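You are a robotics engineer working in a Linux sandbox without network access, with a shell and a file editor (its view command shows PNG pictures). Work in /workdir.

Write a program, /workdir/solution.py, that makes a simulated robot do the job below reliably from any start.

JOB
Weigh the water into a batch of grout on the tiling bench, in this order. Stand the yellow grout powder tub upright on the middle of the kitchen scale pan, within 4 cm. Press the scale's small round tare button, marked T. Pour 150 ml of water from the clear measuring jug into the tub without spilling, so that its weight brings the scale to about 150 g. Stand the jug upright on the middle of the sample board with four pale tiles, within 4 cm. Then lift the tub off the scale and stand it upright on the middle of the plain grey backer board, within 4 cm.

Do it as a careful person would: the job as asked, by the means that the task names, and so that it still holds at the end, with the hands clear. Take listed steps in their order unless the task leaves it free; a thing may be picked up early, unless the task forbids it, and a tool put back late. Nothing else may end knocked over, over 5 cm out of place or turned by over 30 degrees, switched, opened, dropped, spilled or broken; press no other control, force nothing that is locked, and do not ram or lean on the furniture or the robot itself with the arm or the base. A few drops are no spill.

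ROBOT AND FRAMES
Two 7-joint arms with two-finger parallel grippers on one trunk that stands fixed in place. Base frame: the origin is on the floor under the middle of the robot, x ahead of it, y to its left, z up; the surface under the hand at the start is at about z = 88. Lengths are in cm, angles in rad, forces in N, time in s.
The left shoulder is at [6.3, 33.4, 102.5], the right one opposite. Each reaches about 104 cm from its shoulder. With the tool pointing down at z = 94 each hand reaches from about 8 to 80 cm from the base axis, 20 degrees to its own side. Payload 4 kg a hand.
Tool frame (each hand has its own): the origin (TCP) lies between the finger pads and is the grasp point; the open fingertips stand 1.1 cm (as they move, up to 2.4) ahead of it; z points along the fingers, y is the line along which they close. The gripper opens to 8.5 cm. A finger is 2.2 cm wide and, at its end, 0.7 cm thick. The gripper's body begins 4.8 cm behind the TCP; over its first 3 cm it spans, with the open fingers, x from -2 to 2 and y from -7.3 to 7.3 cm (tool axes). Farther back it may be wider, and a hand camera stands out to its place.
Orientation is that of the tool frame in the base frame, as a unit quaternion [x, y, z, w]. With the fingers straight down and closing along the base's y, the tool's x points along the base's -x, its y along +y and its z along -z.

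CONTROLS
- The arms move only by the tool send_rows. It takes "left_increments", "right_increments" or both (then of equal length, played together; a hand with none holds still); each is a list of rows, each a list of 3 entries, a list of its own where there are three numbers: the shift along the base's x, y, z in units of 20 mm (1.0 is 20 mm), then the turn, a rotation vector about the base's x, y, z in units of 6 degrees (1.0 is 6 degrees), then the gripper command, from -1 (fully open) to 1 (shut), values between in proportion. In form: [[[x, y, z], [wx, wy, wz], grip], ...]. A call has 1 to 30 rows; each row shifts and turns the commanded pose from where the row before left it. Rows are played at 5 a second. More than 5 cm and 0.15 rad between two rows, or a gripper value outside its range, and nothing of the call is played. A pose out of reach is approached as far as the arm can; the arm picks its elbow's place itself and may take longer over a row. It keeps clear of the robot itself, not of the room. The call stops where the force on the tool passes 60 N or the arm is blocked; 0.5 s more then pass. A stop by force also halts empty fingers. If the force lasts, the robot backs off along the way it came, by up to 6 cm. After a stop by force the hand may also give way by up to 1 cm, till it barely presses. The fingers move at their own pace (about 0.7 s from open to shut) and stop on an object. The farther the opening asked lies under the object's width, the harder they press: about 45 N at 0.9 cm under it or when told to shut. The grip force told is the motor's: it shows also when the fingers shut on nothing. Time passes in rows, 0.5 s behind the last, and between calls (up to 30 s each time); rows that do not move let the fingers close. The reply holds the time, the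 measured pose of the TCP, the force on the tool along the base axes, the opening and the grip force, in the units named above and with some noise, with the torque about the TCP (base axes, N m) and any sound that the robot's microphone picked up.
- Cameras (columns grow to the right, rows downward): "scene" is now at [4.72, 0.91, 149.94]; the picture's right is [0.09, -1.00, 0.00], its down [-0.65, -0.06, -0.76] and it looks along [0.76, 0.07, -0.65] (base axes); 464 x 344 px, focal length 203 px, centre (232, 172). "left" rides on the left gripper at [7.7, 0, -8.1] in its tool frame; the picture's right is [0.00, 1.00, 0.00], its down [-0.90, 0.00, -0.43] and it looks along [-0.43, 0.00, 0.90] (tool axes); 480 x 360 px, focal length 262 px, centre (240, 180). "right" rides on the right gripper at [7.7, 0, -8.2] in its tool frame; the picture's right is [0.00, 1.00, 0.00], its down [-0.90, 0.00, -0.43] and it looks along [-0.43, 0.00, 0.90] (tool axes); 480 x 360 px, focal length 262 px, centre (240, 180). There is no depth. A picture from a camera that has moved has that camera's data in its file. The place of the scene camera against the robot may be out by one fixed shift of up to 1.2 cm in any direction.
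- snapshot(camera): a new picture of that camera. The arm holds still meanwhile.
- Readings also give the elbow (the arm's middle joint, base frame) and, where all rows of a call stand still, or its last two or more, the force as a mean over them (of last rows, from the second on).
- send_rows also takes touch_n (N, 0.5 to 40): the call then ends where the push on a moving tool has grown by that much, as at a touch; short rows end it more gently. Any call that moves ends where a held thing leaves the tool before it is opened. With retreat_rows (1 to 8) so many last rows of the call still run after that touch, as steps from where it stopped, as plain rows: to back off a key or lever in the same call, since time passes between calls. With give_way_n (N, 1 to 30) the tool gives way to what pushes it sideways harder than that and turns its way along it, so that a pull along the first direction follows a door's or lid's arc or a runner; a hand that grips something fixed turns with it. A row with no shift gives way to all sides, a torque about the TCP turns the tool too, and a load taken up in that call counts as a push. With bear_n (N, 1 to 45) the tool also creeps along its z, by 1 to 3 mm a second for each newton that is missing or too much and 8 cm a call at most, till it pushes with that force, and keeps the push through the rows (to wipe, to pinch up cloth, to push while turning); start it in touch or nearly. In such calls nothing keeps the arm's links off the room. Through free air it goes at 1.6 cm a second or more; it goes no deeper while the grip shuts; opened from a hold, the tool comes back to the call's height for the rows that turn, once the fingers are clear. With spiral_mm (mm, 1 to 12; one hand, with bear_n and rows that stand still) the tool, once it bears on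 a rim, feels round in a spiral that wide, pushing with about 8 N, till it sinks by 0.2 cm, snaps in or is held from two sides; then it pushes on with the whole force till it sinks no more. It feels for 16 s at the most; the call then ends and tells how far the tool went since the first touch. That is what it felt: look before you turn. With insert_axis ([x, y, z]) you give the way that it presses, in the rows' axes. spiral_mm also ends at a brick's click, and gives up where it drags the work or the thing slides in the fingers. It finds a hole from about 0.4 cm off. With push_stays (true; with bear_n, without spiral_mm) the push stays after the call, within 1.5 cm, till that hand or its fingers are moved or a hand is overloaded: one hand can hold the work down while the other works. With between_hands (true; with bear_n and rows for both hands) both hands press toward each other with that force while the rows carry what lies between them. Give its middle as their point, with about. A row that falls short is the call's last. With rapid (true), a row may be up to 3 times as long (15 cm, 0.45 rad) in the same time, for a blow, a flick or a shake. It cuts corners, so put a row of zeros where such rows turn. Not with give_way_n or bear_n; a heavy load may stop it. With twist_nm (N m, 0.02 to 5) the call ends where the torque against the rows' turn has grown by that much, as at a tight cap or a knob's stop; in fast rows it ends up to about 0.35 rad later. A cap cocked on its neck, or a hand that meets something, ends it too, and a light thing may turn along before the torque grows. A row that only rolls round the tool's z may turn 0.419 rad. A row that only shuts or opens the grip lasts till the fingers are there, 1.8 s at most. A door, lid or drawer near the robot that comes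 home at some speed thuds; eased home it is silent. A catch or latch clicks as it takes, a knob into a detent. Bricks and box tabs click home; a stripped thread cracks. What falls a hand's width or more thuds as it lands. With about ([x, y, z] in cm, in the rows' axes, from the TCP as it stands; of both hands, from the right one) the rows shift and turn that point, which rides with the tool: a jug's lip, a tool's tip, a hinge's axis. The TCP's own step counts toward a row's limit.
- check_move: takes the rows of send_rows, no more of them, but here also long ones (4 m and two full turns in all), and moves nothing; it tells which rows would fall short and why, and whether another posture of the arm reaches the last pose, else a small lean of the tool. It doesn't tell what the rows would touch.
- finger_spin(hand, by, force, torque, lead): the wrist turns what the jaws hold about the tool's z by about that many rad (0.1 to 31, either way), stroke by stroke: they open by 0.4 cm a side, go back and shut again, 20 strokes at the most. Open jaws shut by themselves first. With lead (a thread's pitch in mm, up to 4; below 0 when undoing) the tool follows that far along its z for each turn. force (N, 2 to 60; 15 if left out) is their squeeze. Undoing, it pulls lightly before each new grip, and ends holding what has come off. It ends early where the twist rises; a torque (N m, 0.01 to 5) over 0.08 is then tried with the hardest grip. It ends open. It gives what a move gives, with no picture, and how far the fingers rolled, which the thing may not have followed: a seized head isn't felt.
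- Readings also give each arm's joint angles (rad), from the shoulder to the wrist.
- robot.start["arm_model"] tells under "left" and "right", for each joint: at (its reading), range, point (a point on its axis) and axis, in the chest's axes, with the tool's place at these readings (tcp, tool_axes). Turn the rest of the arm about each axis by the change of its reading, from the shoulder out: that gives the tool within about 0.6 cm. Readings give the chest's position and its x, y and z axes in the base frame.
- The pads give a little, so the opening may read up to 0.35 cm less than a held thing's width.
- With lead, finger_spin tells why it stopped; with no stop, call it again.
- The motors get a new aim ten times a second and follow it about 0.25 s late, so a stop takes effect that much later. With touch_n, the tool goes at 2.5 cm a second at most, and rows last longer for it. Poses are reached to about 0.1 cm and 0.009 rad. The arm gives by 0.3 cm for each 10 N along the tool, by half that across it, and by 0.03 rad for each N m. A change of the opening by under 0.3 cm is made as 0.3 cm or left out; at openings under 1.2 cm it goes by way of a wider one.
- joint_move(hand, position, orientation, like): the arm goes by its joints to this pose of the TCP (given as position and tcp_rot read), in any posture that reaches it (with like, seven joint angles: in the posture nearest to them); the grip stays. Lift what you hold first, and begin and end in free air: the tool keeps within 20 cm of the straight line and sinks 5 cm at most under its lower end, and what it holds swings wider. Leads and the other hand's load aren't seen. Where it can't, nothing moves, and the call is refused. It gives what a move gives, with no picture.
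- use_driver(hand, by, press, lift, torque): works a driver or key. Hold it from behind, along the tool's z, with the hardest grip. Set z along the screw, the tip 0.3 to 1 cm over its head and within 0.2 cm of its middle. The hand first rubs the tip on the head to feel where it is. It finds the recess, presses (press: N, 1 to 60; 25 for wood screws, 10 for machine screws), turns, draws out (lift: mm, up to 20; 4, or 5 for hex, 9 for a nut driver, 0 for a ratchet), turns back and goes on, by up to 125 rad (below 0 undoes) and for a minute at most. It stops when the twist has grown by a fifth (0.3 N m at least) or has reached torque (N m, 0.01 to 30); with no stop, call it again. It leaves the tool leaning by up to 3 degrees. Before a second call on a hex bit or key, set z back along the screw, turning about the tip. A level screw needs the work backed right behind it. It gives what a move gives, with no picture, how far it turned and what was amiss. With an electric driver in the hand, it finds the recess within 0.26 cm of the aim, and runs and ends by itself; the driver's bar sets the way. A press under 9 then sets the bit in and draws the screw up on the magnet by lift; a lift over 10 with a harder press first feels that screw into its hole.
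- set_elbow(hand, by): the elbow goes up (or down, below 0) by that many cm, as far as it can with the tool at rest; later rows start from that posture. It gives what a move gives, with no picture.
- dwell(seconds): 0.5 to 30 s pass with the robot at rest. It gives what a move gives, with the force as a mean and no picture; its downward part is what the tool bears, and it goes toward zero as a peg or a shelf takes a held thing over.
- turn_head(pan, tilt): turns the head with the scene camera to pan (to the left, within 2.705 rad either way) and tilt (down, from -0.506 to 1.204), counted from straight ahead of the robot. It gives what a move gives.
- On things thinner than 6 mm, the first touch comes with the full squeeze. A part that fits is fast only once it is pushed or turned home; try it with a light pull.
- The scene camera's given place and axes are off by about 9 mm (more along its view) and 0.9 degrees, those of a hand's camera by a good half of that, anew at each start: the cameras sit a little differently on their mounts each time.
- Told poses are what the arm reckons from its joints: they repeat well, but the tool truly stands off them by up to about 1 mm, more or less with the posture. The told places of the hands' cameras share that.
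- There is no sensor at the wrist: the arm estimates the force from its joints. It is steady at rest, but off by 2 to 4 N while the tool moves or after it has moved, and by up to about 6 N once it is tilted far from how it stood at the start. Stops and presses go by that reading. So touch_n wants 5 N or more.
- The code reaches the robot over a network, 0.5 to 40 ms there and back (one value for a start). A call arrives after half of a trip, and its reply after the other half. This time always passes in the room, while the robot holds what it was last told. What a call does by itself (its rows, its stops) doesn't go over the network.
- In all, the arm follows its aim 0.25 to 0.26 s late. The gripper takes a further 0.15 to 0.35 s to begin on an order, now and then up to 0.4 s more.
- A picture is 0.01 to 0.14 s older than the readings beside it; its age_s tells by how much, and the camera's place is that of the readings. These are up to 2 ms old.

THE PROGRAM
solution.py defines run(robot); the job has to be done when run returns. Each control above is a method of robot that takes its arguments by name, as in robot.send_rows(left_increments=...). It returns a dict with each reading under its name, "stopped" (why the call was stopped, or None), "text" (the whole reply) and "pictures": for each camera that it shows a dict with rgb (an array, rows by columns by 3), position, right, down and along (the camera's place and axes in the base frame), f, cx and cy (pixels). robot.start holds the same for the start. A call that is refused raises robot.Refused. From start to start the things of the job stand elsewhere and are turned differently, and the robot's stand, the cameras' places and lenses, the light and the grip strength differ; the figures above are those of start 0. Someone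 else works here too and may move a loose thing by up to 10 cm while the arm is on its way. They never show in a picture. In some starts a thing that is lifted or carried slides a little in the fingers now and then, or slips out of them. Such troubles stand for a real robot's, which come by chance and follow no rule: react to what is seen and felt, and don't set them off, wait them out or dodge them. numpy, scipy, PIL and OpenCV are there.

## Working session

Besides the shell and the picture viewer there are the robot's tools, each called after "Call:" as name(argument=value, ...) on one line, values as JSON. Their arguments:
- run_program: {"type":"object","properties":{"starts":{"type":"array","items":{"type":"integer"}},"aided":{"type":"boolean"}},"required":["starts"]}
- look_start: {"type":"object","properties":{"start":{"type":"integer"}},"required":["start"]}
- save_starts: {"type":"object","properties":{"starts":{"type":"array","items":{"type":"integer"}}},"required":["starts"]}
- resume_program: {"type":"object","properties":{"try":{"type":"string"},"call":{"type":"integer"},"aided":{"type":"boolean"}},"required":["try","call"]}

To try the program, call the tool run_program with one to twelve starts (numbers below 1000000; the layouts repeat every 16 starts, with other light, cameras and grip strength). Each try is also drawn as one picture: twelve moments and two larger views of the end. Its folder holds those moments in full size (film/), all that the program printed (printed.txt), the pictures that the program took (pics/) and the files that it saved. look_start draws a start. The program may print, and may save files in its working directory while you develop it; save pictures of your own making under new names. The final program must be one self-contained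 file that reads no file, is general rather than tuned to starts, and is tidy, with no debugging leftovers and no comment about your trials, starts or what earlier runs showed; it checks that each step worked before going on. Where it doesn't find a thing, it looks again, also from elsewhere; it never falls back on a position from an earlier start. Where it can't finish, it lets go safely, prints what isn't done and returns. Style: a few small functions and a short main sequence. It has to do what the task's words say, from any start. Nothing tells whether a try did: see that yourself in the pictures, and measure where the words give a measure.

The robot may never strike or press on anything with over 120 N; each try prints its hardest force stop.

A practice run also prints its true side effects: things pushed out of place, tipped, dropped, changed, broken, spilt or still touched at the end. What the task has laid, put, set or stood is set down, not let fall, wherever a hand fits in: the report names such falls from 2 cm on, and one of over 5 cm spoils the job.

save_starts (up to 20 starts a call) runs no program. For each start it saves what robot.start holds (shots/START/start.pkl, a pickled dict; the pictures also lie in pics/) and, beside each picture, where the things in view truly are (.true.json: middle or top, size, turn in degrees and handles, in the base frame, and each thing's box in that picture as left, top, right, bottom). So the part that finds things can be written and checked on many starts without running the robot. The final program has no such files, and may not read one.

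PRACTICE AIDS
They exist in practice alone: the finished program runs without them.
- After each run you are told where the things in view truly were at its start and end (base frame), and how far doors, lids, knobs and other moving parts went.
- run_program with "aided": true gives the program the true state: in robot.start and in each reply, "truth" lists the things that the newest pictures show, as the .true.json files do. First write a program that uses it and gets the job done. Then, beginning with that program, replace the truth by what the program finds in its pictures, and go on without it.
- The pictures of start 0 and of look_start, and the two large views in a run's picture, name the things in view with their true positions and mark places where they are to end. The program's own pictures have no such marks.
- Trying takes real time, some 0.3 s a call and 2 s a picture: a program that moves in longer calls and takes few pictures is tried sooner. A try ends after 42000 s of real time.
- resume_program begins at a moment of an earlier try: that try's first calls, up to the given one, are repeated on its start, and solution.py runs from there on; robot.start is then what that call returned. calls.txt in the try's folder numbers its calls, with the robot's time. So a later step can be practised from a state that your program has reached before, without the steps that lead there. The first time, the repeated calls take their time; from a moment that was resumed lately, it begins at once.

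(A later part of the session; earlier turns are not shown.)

View /workdir/dev/scene0.png

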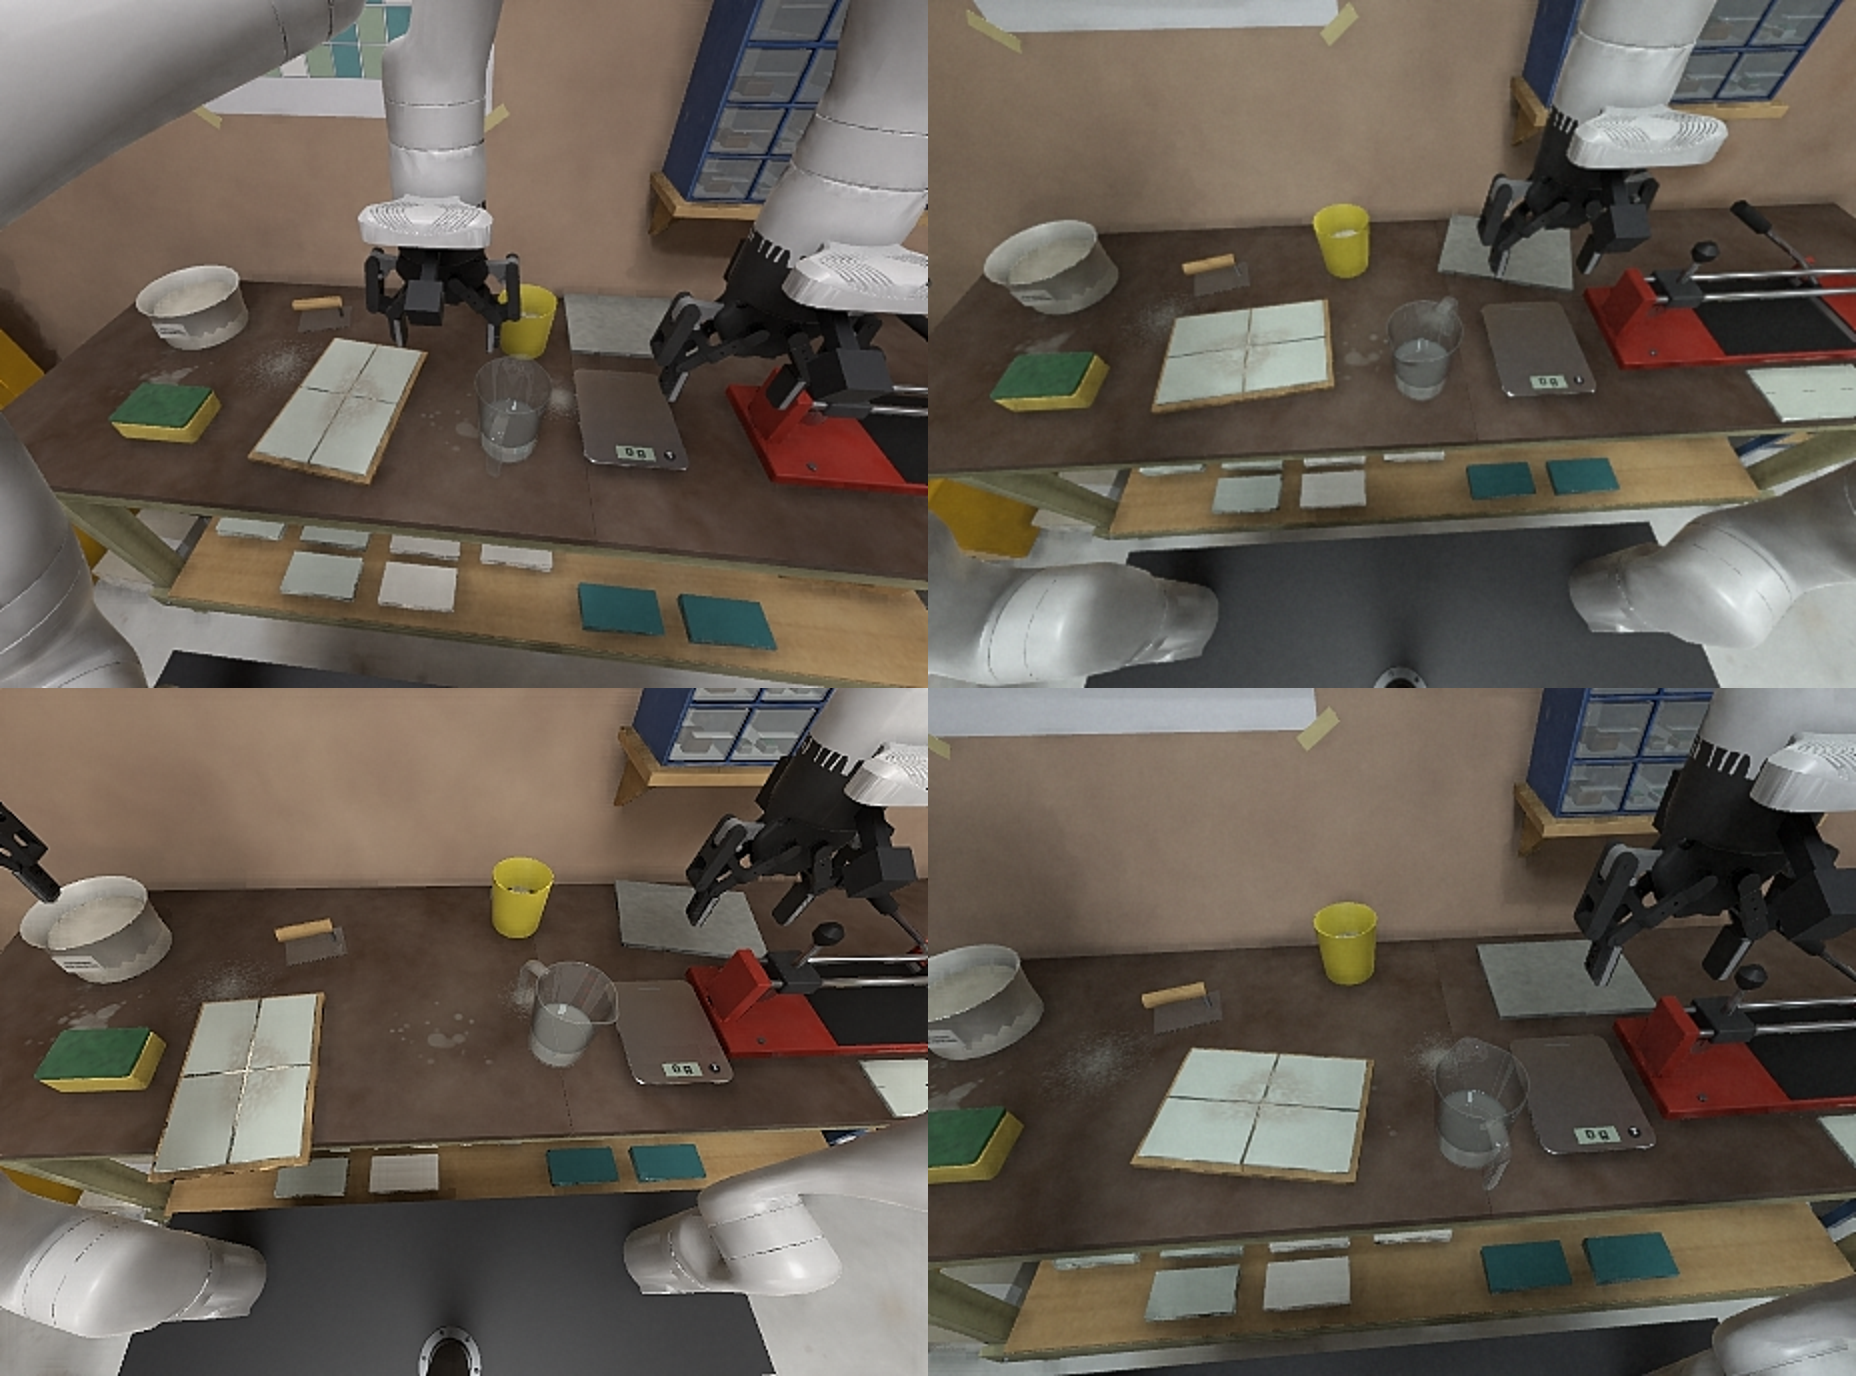

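View /workdir/dev/scene1.png

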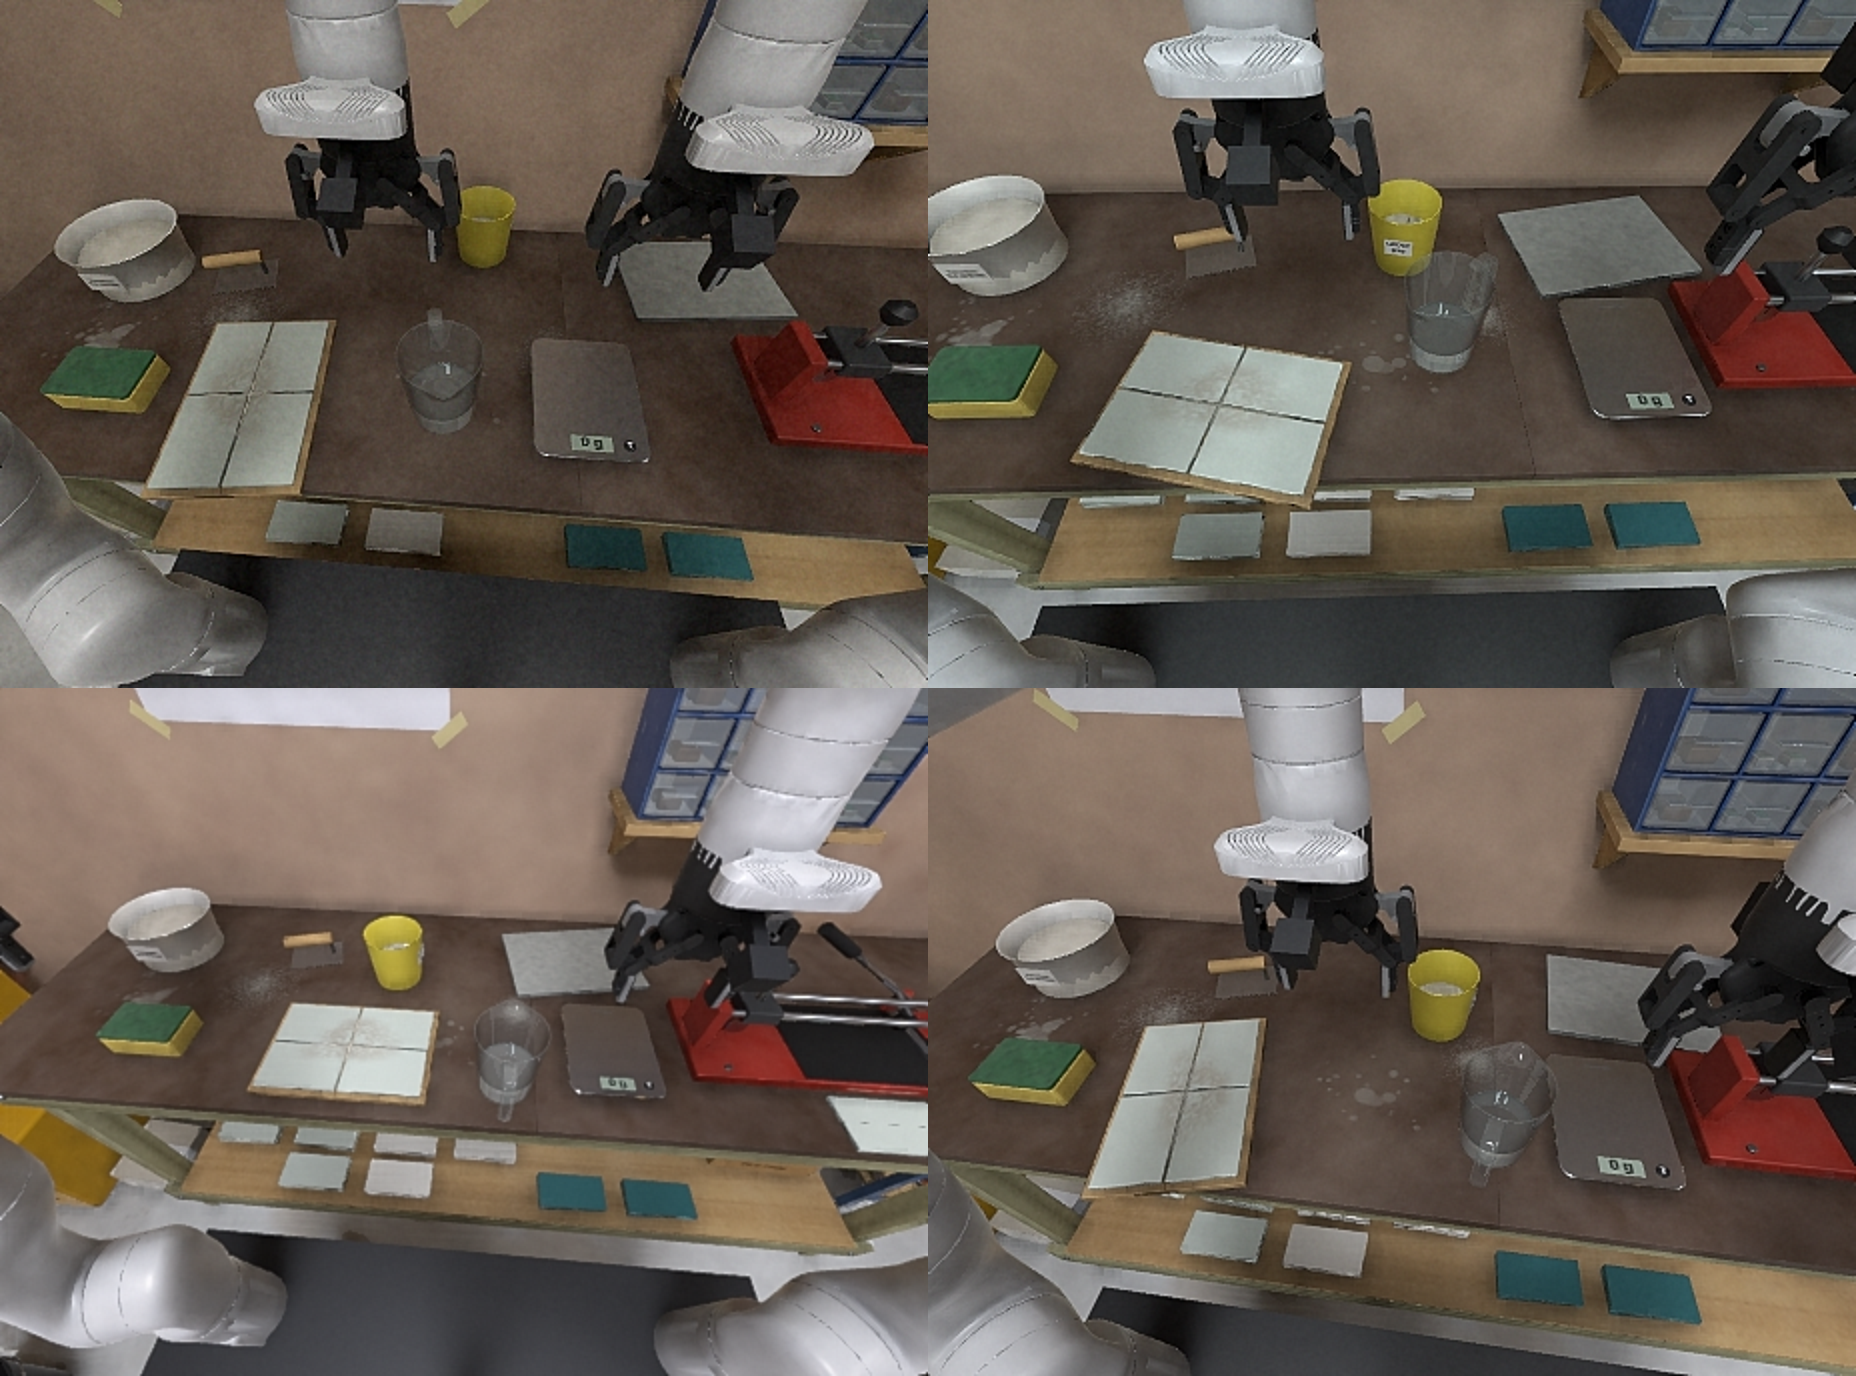

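View /workdir/dev/scene2.png

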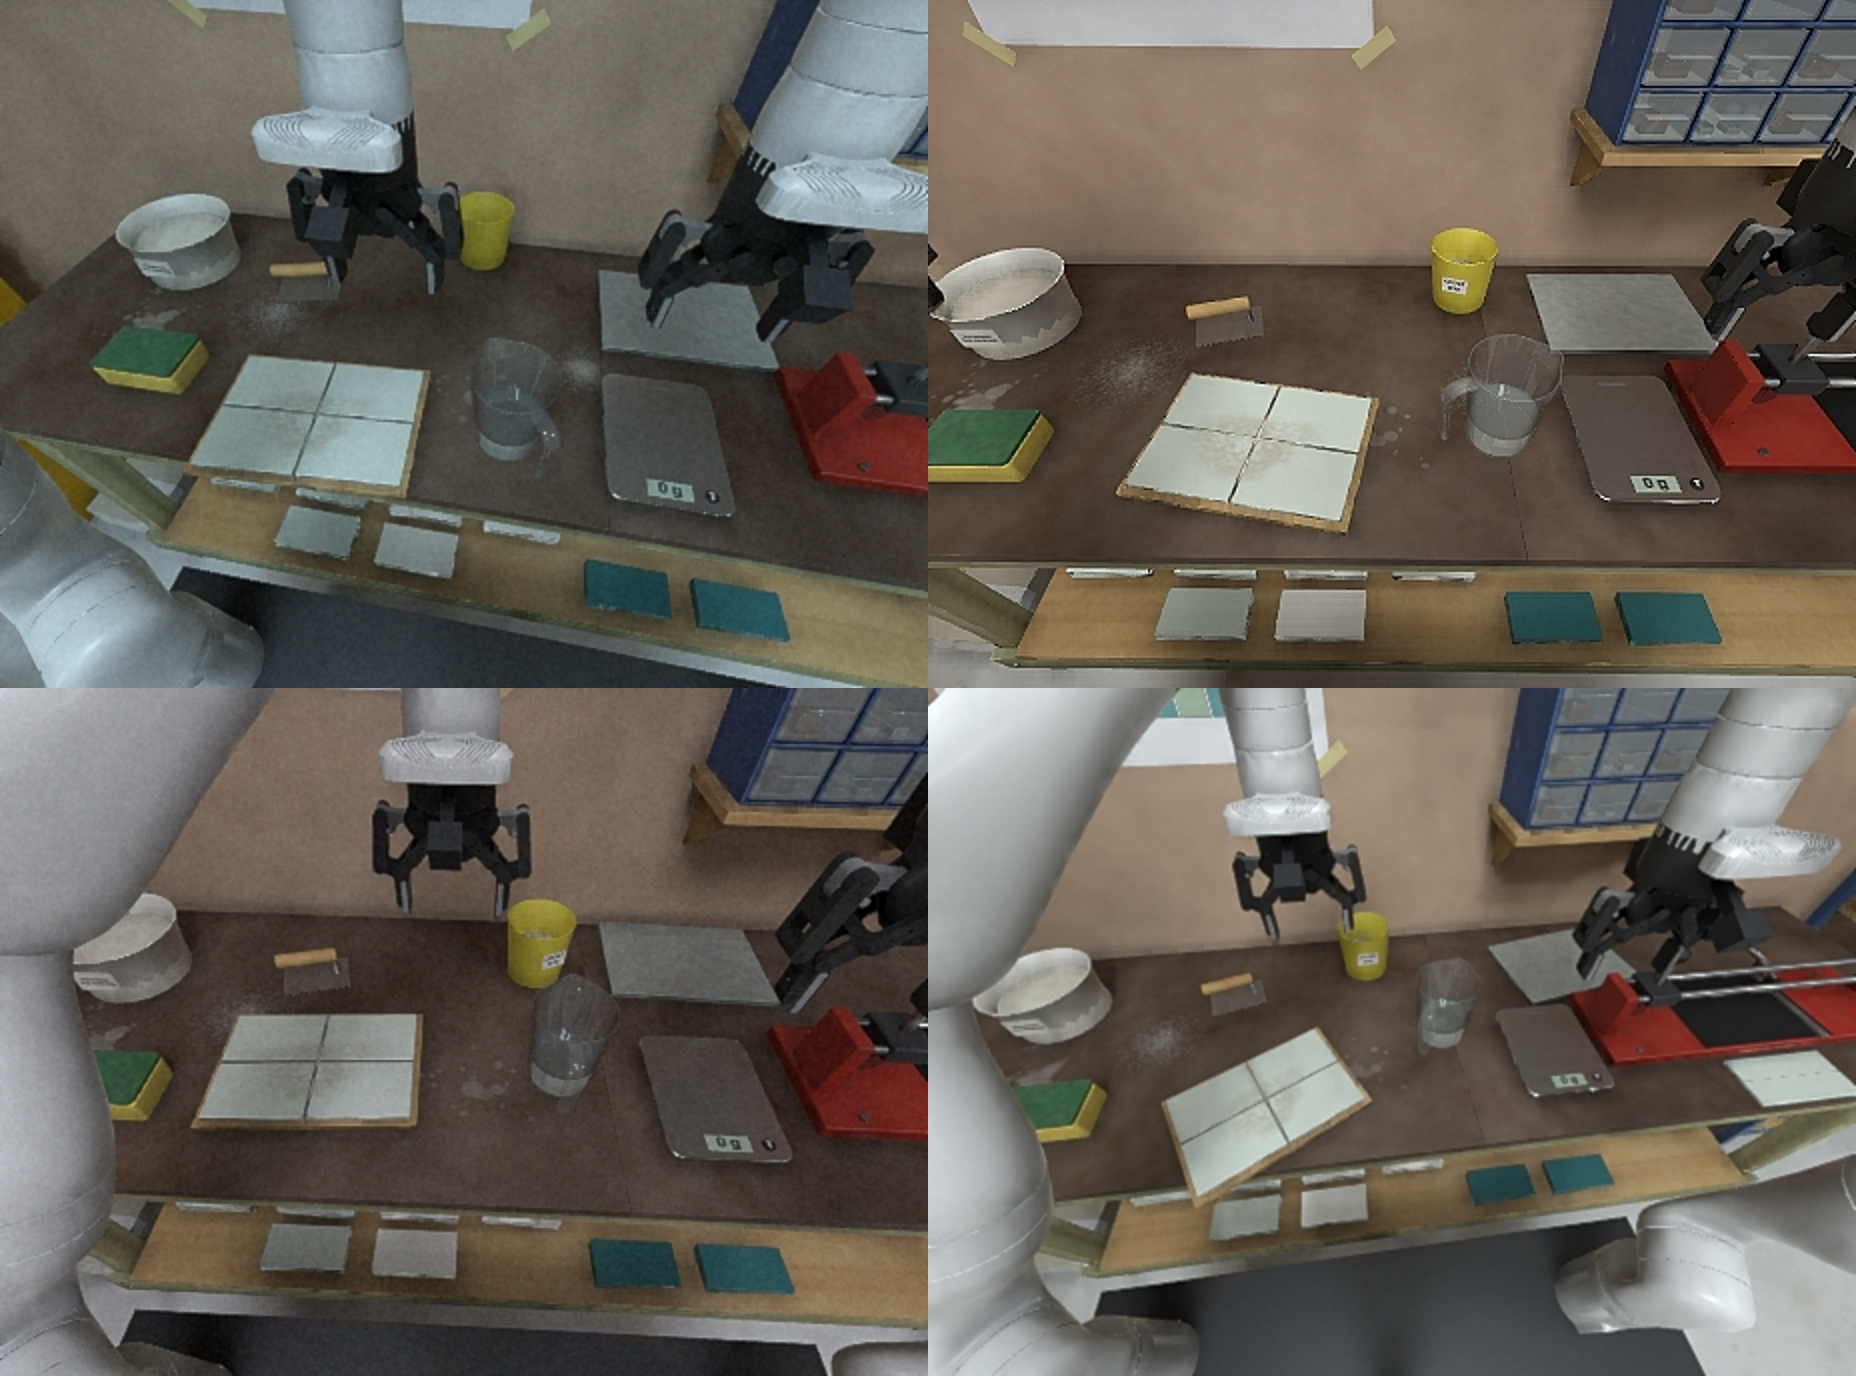

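View /workdir/dev/scene3.png

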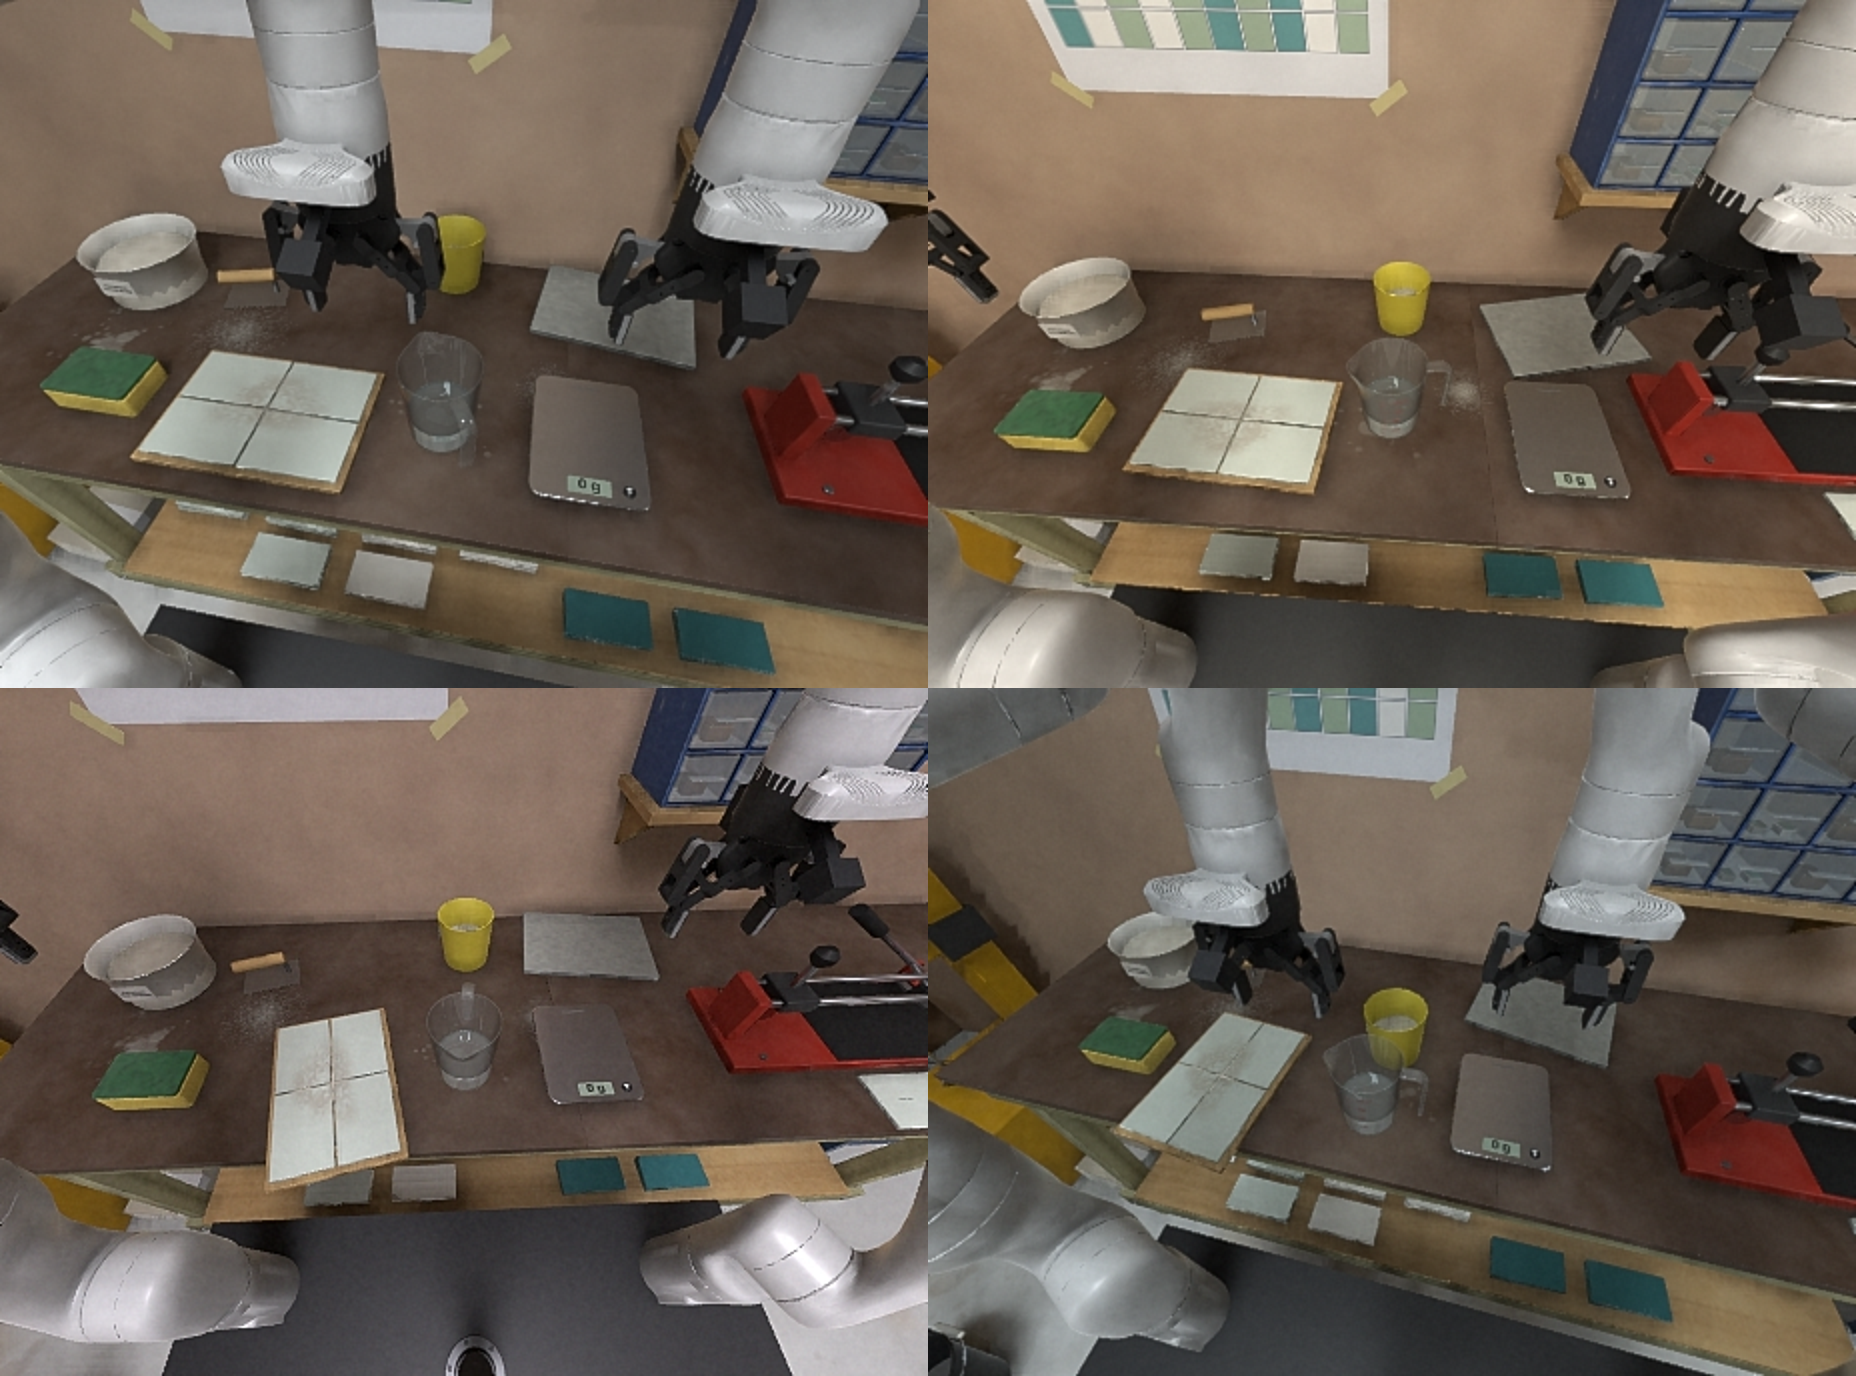

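```bash
cd /workdir; cat > dev/lib0.py <<'E'
import numpy as np, cv2, pickle
from scipy.spatial.transform import Rotation as Rot

def unit(v):
    v=np.asarray(v,float); return v/np.linalg.norm(v)
def frame(az,tilt,flip=False):
    """tool leaning tilt deg from straight down towards azimuth az; camera on top/far side unless flip"""
    a,t=np.radians([az,tilt])
    h=np.array([np.cos(a),np.sin(a),0]); up=np.array([0,0,1.])
    z=h*np.sin(t)-up*np.cos(t); x=h*np.cos(t)+up*np.sin(t)
    if flip: x=-x
    return np.column_stack([x,np.cross(z,x),z])
class Bot:
    def __init__(s,robot):
        s.r=robot; s.last=robot.start; s.grip={'left':-1,'right':-1}; s.n=0
    def pose(s,h):
        return np.array(s.last[h+'_position'],float),Rot.from_quat(s.last[h+'_tcp_rot']).as_matrix()
    def call(s,name,**k):
        r=getattr(s.r,name)(**k)
        if 'left_position' in r: s.last=r
        if r.get('stopped'): print('STOP',name,r['stopped'])
        return r
    def rows(s,h,p,R,step=4.0,turn=0.12,grip=None):
        p0,R0=s.pose(h)
        if grip is not None: s.grip[h]=grip
        p=p0 if p is None else np.asarray(p,float); R=R0 if R is None else R
        w=Rot.from_matrix(R@R0.T).as_rotvec(); d=p-p0
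        n=int(max(1,np.ceil(np.linalg.norm(d)/step),np.ceil(np.linalg.norm(w)/turn)))
        return [[list(d/n/2),list(w/n/np.radians(6)),s.grip[h]]]*n
    def move(s,h,p=None,R=None,step=4.0,turn=0.12,grip=None,**k):
        rows=s.rows(h,p,R,step,turn,grip)
        for i in range(0,len(rows),30):
            r=s.call('send_rows',**{h+'_increments':rows[i:i+30]},**k)
            if r['stopped']: break
        return r
    def fingers(s,h,g,n=1):
        s.grip[h]=g
        return s.call('send_rows',**{h+'_increments':[[[0,0,0],[0,0,0],g]]*n})
    def jmove(s,h,p,R,like=None):
        k={} if like is None else {'like':list(like)}
        return s.call('joint_move',hand=h,position=list(map(float,p)),orientation=list(Rot.from_matrix(R).as_quat()),**k)
    def snap(s,c,name=None):
        r=s.call('snapshot',camera=c); p=r['pictures'][c]
        if name: pickle.dump({'pic':p,'r':{k:v for k,v in r.items() if k!='pictures'}},open(name+'.pkl','wb'))
        return p
    def show(s,h,tag=''):
        r=s.last; print(tag,'t',r['time'],h,r[h+'_position'],'F',r[h+'_wrist_force'],'M',r[h+'_moment'],'op',r[h+'_opening'],r[h+'_grasp_force'],'q',r[h+'_joint angles'])
def cam_pose(target,az,tilt,dist,flip=False):
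    R=frame(az,tilt,flip)
    cam=np.asarray(target,float)-dist*R@np.array([-0.428,0,0.904])
    return cam-R@np.array([7.7,0,-8.1]),R
def truth(r,name):
    return next(t for t in r['truth'] if t['name']==name)
E
cat > dev/e1.py <<'E'
def run(robot):
    b=Bot(robot)
    print([m for m in dir(robot) if not m.startswith('_')])
    print(type(robot.start['truth']), str(robot.start['truth'])[:300])
    J=np.array([43.5,0.5,95.]); 
    r=robot.check_move(left_increments=[[[40,0,0],[0,0,0],-1]]); print(r.keys(), r['text'], r['stopped'])
    b.move('right',[30,-45,128]); b.show('right')
    print(b.last['text'], b.last['pictures'].keys())
    b.snap('scene','s0')
    # left: views of the jug
    for i,(az,tilt,dist,flip) in enumerate([(0,0,32,True),(0,25,28,True),(0,25,28,False),(-60,60,28,False),(0,70,28,False),(-20,95,28,False)]):
        p,R=cam_pose(J,az,tilt,dist,flip)
        try:
            b.jmove('left',p+[0,0,8],R); b.move('left',p,R); b.show('left',i); b.snap('left',f'j{i}')
            b.move('left',p+[0,0,8],R)
        except robot.Refused as e: print('refused',i,e)
    b.snap('scene','s1')
    p,R=cam_pose([69.3,1.4,100],-25,60,25); b.jmove('left',p+[0,0,5],R); b.show('left'); b.snap('left','tub')
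    p,R=cam_pose([33,-29,90],0,0,22,True); b.move('right',p+[0,0,15],R);b.move('right',p,R); b.show('right'); b.snap('right','scale')
    b.move('right',p+[0,0,20],R)
    p,R=cam_pose([70,-40,112],0,100,42); b.jmove('right',p,R); b.show('right'); b.snap('right','shelf'); b.snap('scene','s2')
E
cat dev/lib0.py dev/e1.py > solution.py
```

```text
(no output)
```

Call:
run_program(starts=[13], aided=true)

```text
start 13: the program crashed; ended at 48 s after 29 calls; force stops 0; side effects: none; picture: runs/002_start13/film.png
truly, at the start (base frame, cm): grout powder tub middle [69.3, 1.4, 94.0], turned 81.0 degrees; kitchen scale pan top [42.4, -27.8, 89.8], turned -90.0 degrees; kitchen scale tare button middle [32.0, -33.3, 89.9], slid to -0.0 (shut 0.0, open 0.2); measuring jug middle [43.5, 0.5, 95.2], turned -82.0 degrees; tiled sample board middle [39.5, 28.4, 89.0], turned -93.0 degrees; backer board middle [67.3, -34.0, 88.6], turned -77.0 degrees; grout sponge middle [37.0, 60.0, 90.5]; kitchen scale middle [40.6, -27.8, 88.9], turned -90.0 degrees; tile snapper carriage middle [44.6, -53.0, 100.6], slid to 0.0 (shut 0.0, open 34.5); corner fixing block middle [71.1, -35.4, 122.2], turned -90.0 degrees; corner fixing block middle [71.1, -35.4, 129.5], turned -87.0 degrees; notched trowel middle [64.6, 38.2, 91.0], turned 105.0 degrees; scoring wheel middle [44.6, -53.0, 94.4], slid to -0.0 (shut 0.0, open 0.6)
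truly, at the end (base frame, cm): grout powder tub middle [69.3, 1.4, 94.0], turned 81.0 degrees; kitchen scale pan top [42.4, -27.8, 89.8], turned -90.0 degrees; kitchen scale tare button middle [32.0, -33.3, 89.9], slid to -0.0 (shut 0.0, open 0.2); measuring jug middle [43.5, 0.5, 95.2], turned -82.0 degrees; tiled sample board middle [39.5, 28.4, 89.0], turned -93.0 degrees; backer board middle [67.3, -34.0, 88.6], turned -77.0 degrees; kitchen scale middle [40.6, -27.8, 88.9], turned -90.0 degrees; tile snapper carriage middle [44.6, -53.0, 100.6], slid to 0.0 (shut 0.0, open 34.5); scoring wheel middle [44.6, -53.0, 94.4], slid to -0.0 (shut 0.0, open 0.6); corner fixing block middle [71.1, -35.4, 122.2], turned -90.0 degrees; notched trowel middle [64.6, 38.2, 91.0], turned 105.0 degrees; corner fixing block middle [71.1, -35.4, 129.5], turned -87.0 degrees; lever connector middle [71.7, -43.2, 121.7], turned 3.0 degrees; corner fixing block middle [71.1, -35.4, 136.8], turned -93.0 degrees; lever connector middle [71.7, -43.2, 129.0], turned 2.0 degrees; corner fixing block middle [74.6, -35.4, 122.2], turned -89.0 degrees
truly, parts that move: kitchen scale tare button slides from 0 (shut) to 2 (open) mm: -0 at the start, -0 to -0 on the way, -0 at the end; tile snapper carriage slides from 0 (shut) to 345 (open) mm: 0 at the start, 0 to 0 on the way, 0 at the end; scoring wheel slides from 0 (shut) to 6 (open) mm: -0 at the start, -0 to -0 on the way, -0 at the end
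right_grasp_force: 0.0
right_joint angles: [1.147, -0.272, 0.969, 1.234, 0.248, 2.053, 3.065]
right_elbow: [2.29, -43.21, 143.19]
right hand out of reach, approached as far as the arm can: row 5 (row 5: joint 6, 7 at its end (1 is at the shoulder); short by 1.1 cm and 0.0 rad)
right joints allow a turn about the tool's z of: [6.283, 0.0]
chest position: [0.0, 0.02, 102.48]
chest axes: [[1.0, -0.0001, 0.0], [0.0001, 1.0, 0.0], [0.0, 0.0, 1.0]]
head pan, tilt: [0.065, 0.805] dict_keys([])
0 t 17.1 left [37.47, 0.47, 115.84] F [-1.3, -1.6, 1.0] M [0.39, -0.25, -0.05] op 8.51 0.1 q [0.693, 0.347, -0.176, 1.079, 0.063, 1.714, 2.286]
1 t 22.0 left [32.35, 0.53, 108.71] F [-2.2, -0.9, 1.1] M [0.19, -0.16, -0.16] op 8.51 0.1 q [1.066, 0.113, -0.134, 1.702, 0.459, 1.196, 1.801]
2 t 33.2 left [40.18, 0.5, 112.37] F [-0.9, 0.2, 2.7] M [0.14, 0.12, -0.1] op 8.51 0.0 q [1.211, 0.18, 0.269, 1.504, 0.326, 1.223, -1.026]
3 t 39.2 left [37.11, 11.55, 107.29] F [-3.5, 0.4, -0.4] M [-0.04, -0.12, 0.24] op 8.51 0.1 q [1.67, -0.731, 1.056, 2.47, 0.627, 0.131, 0.051]
refused 4 it found no way there; nothing moved
refused 5 it found no way there; nothing moved
 t 43.5 left [59.33, 6.1, 114.81] F [-3.1, -1.8, 1.9] M [0.24, 0.06, 0.21] op 8.51 0.1 q [0.831, 0.112, 0.382, 1.927, -0.141, 0.066, 0.101]
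 t 46.2 right [31.27, -29.08, 101.79] F [0.6, -1.2, 0.7] M [0.33, -0.03, 0.04] op 8.51 0.2 q [1.089, -0.169, 0.82, 2.059, 0.129, 1.197, 2.813]
Traceback (most recent call last):
  File "solution.py", line 74, in run
    p,R=cam_pose([70,-40,112],0,100,42); b.jmove('right',p,R); b.show('right'); b.snap('right','shelf'); b.snap('scene','s2')
                                         ~~~~~~~^^^^^^^^^^^^^
  File "solution.py", line 41, in jmove
    return s.call('joint_move',hand=h,position=list(map(float,p)),orientation=list(Rot.from_matrix(R).as_quat()),**k)
           ~~~~~~^^^^^^^^^^^^^^^^^^^^^^^^^^^^^^^^^^^^^^^^^^^^^^^^^^^^^^^^^^^^^^^^^^^^^^^^^^^^^^^^^^^^^^^^^^^^^^^^^^^^
  File "solution.py", line 19, in call
    r=getattr(s.r,name)(**k)
Refused: it found no way there; nothing moved
```

```bash
cd /workdir; ls runs/002_start13 runs/002_start13/pics; head -c 1800 runs/002_start13/printed.txt; cat > dev/mont.py <<'E'
import sys,pickle
from PIL import Image, ImageDraw
def load(f):
    if f.endswith('.pkl'): return Image.fromarray(pickle.load(open(f,'rb'))['pic']['rgb'])
    return Image.open(f).convert('RGB')
out,cols,sc=sys.argv[1],int(sys.argv[2]),float(sys.argv[3]); fs=sys.argv[4:]
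W,H=int(480*sc),int(360*sc)
im=Image.new('RGB',(W*cols,H*((len(fs)+cols-1)//cols)))
for i,f in enumerate(fs):
    a=load(f); a=a.resize((int(a.width*sc),int(a.height*sc)),Image.BICUBIC); ImageDraw.Draw(a).text((3,3),f[-34:],fill=(255,255,0))
    im.paste(a,((i%cols)*W,(i//cols)*H))
im.save(out)
E
R=runs/002_start13; python3 dev/mont.py dev/m.png 2 1.7 $R/j0.pkl $R/j1.pkl $R/j2.pkl $R/j3.pkl $R/tub.pkl $R/scale.pkl
```

```text
runs/002_start13:
calls.txt
film
film.png
j0.pkl
j1.pkl
j2.pkl
j3.pkl
pics
printed.txt
s0.pkl
s1.pkl
scale.pkl
solution.py
tub.pkl

runs/002_start13/pics:
000_left.json
000_left.png
000_right.json
000_right.png
000_scene.json
000_scene.png
003_scene.json
003_scene.png
007_left.json
007_left.png
012_left.json
012_left.png
017_left.json
017_left.png
022_left.json
022_left.png
026_scene.json
026_scene.png
028_left.json
028_left.png
032_right.json
032_right.png
['Refused', 'start']
<class 'list'> [{'name': 'grout powder tub', 'centre': [69.3, 1.4, 94.0], 'size': [12.0, 11.7, 12.0], 'yaw': 81.0, 'tilt': 0, 'foot_top_z': [88.0, 100.0]}, {'name': 'kitchen scale pan', 'top': [42.4, -27.8, 89.8], 'size': [14.6, 14.0], 'yaw': -90.0}, {'name': 'kitchen scale tare button', 'centre': [32.0, -33.3, 89
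dict_keys(['stopped', 'text', 'left hand would fall short', 'truth', 'pictures']) left hand would fall short: row 1 (row 1: joint 6 at its end (1 is at the shoulder); short by 60.2 cm and 0.035 rad; no clear posture reaches the last pose from here) None
 t 1.7 right [29.91, -40.3, 126.89] F [0.0, -0.1, -0.3] M [-0.11, -0.07, 0.16] op 8.51 0.0 q [1.147, -0.272, 0.969, 1.234, 0.248, 2.053, 3.065]
time: 1.7
left_position: [35.2, 52.3, 121.13]
left_tcp_rot: [0.0, 1.0, 0.0, 0.0]
left_wrist_force: [-0.5, -1.8, 1.3]
left_moment: [0.28, 0.07, -0.11]
left_opening: 8.51
left_grasp_force: 0.0
left_joint angles: [-0.002, 0.11, 0.7, 1.232, -0.073, 1.822, -2.463]
left_elbow: [11.11, 33.71, 144.3]
right_position: [29.91, -40.3, 126.89]
right_tcp_rot: [-0.001, 1.0, 0.002, -0.001]
right_wrist_force: [0.0, -0.1, -0.3]
right_moment: [-0.11, -0.07, 0.16]
right_opening: 8.51
right_grasp_force: 0.0
right_joint angles: [1.147, -0.272, 0.969, 1.234, 0.248, 2.053, 3.065]
right_elbow: [2.29, -43.21, 143.19]
right hand out of reach, approached as far as the arm can: row 5 (row 5: joint 6, 7 at its end (1 is at the shoulder); short by 1.1 cm and 0.0 rad)
right joints allow a turn about the tool's z of: [6.283, 0.0]
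chest position: [0.0, 0.02, 102.48]
chest axes: [[1.0, -0.0001, 0.0], [0.0001, 1.0, 0.0], [0.0, 0.0, 1.0]]
head pan, tilt: [0.065, 0.805] dict_keys([])
0 t 17.1 left [37.47, 0.47, 115.84] F [-1.3, -1.6, 1.0] M [0.39, -0.25, -0.05] op 8.51 0.1 q [0.693, 0.3
```

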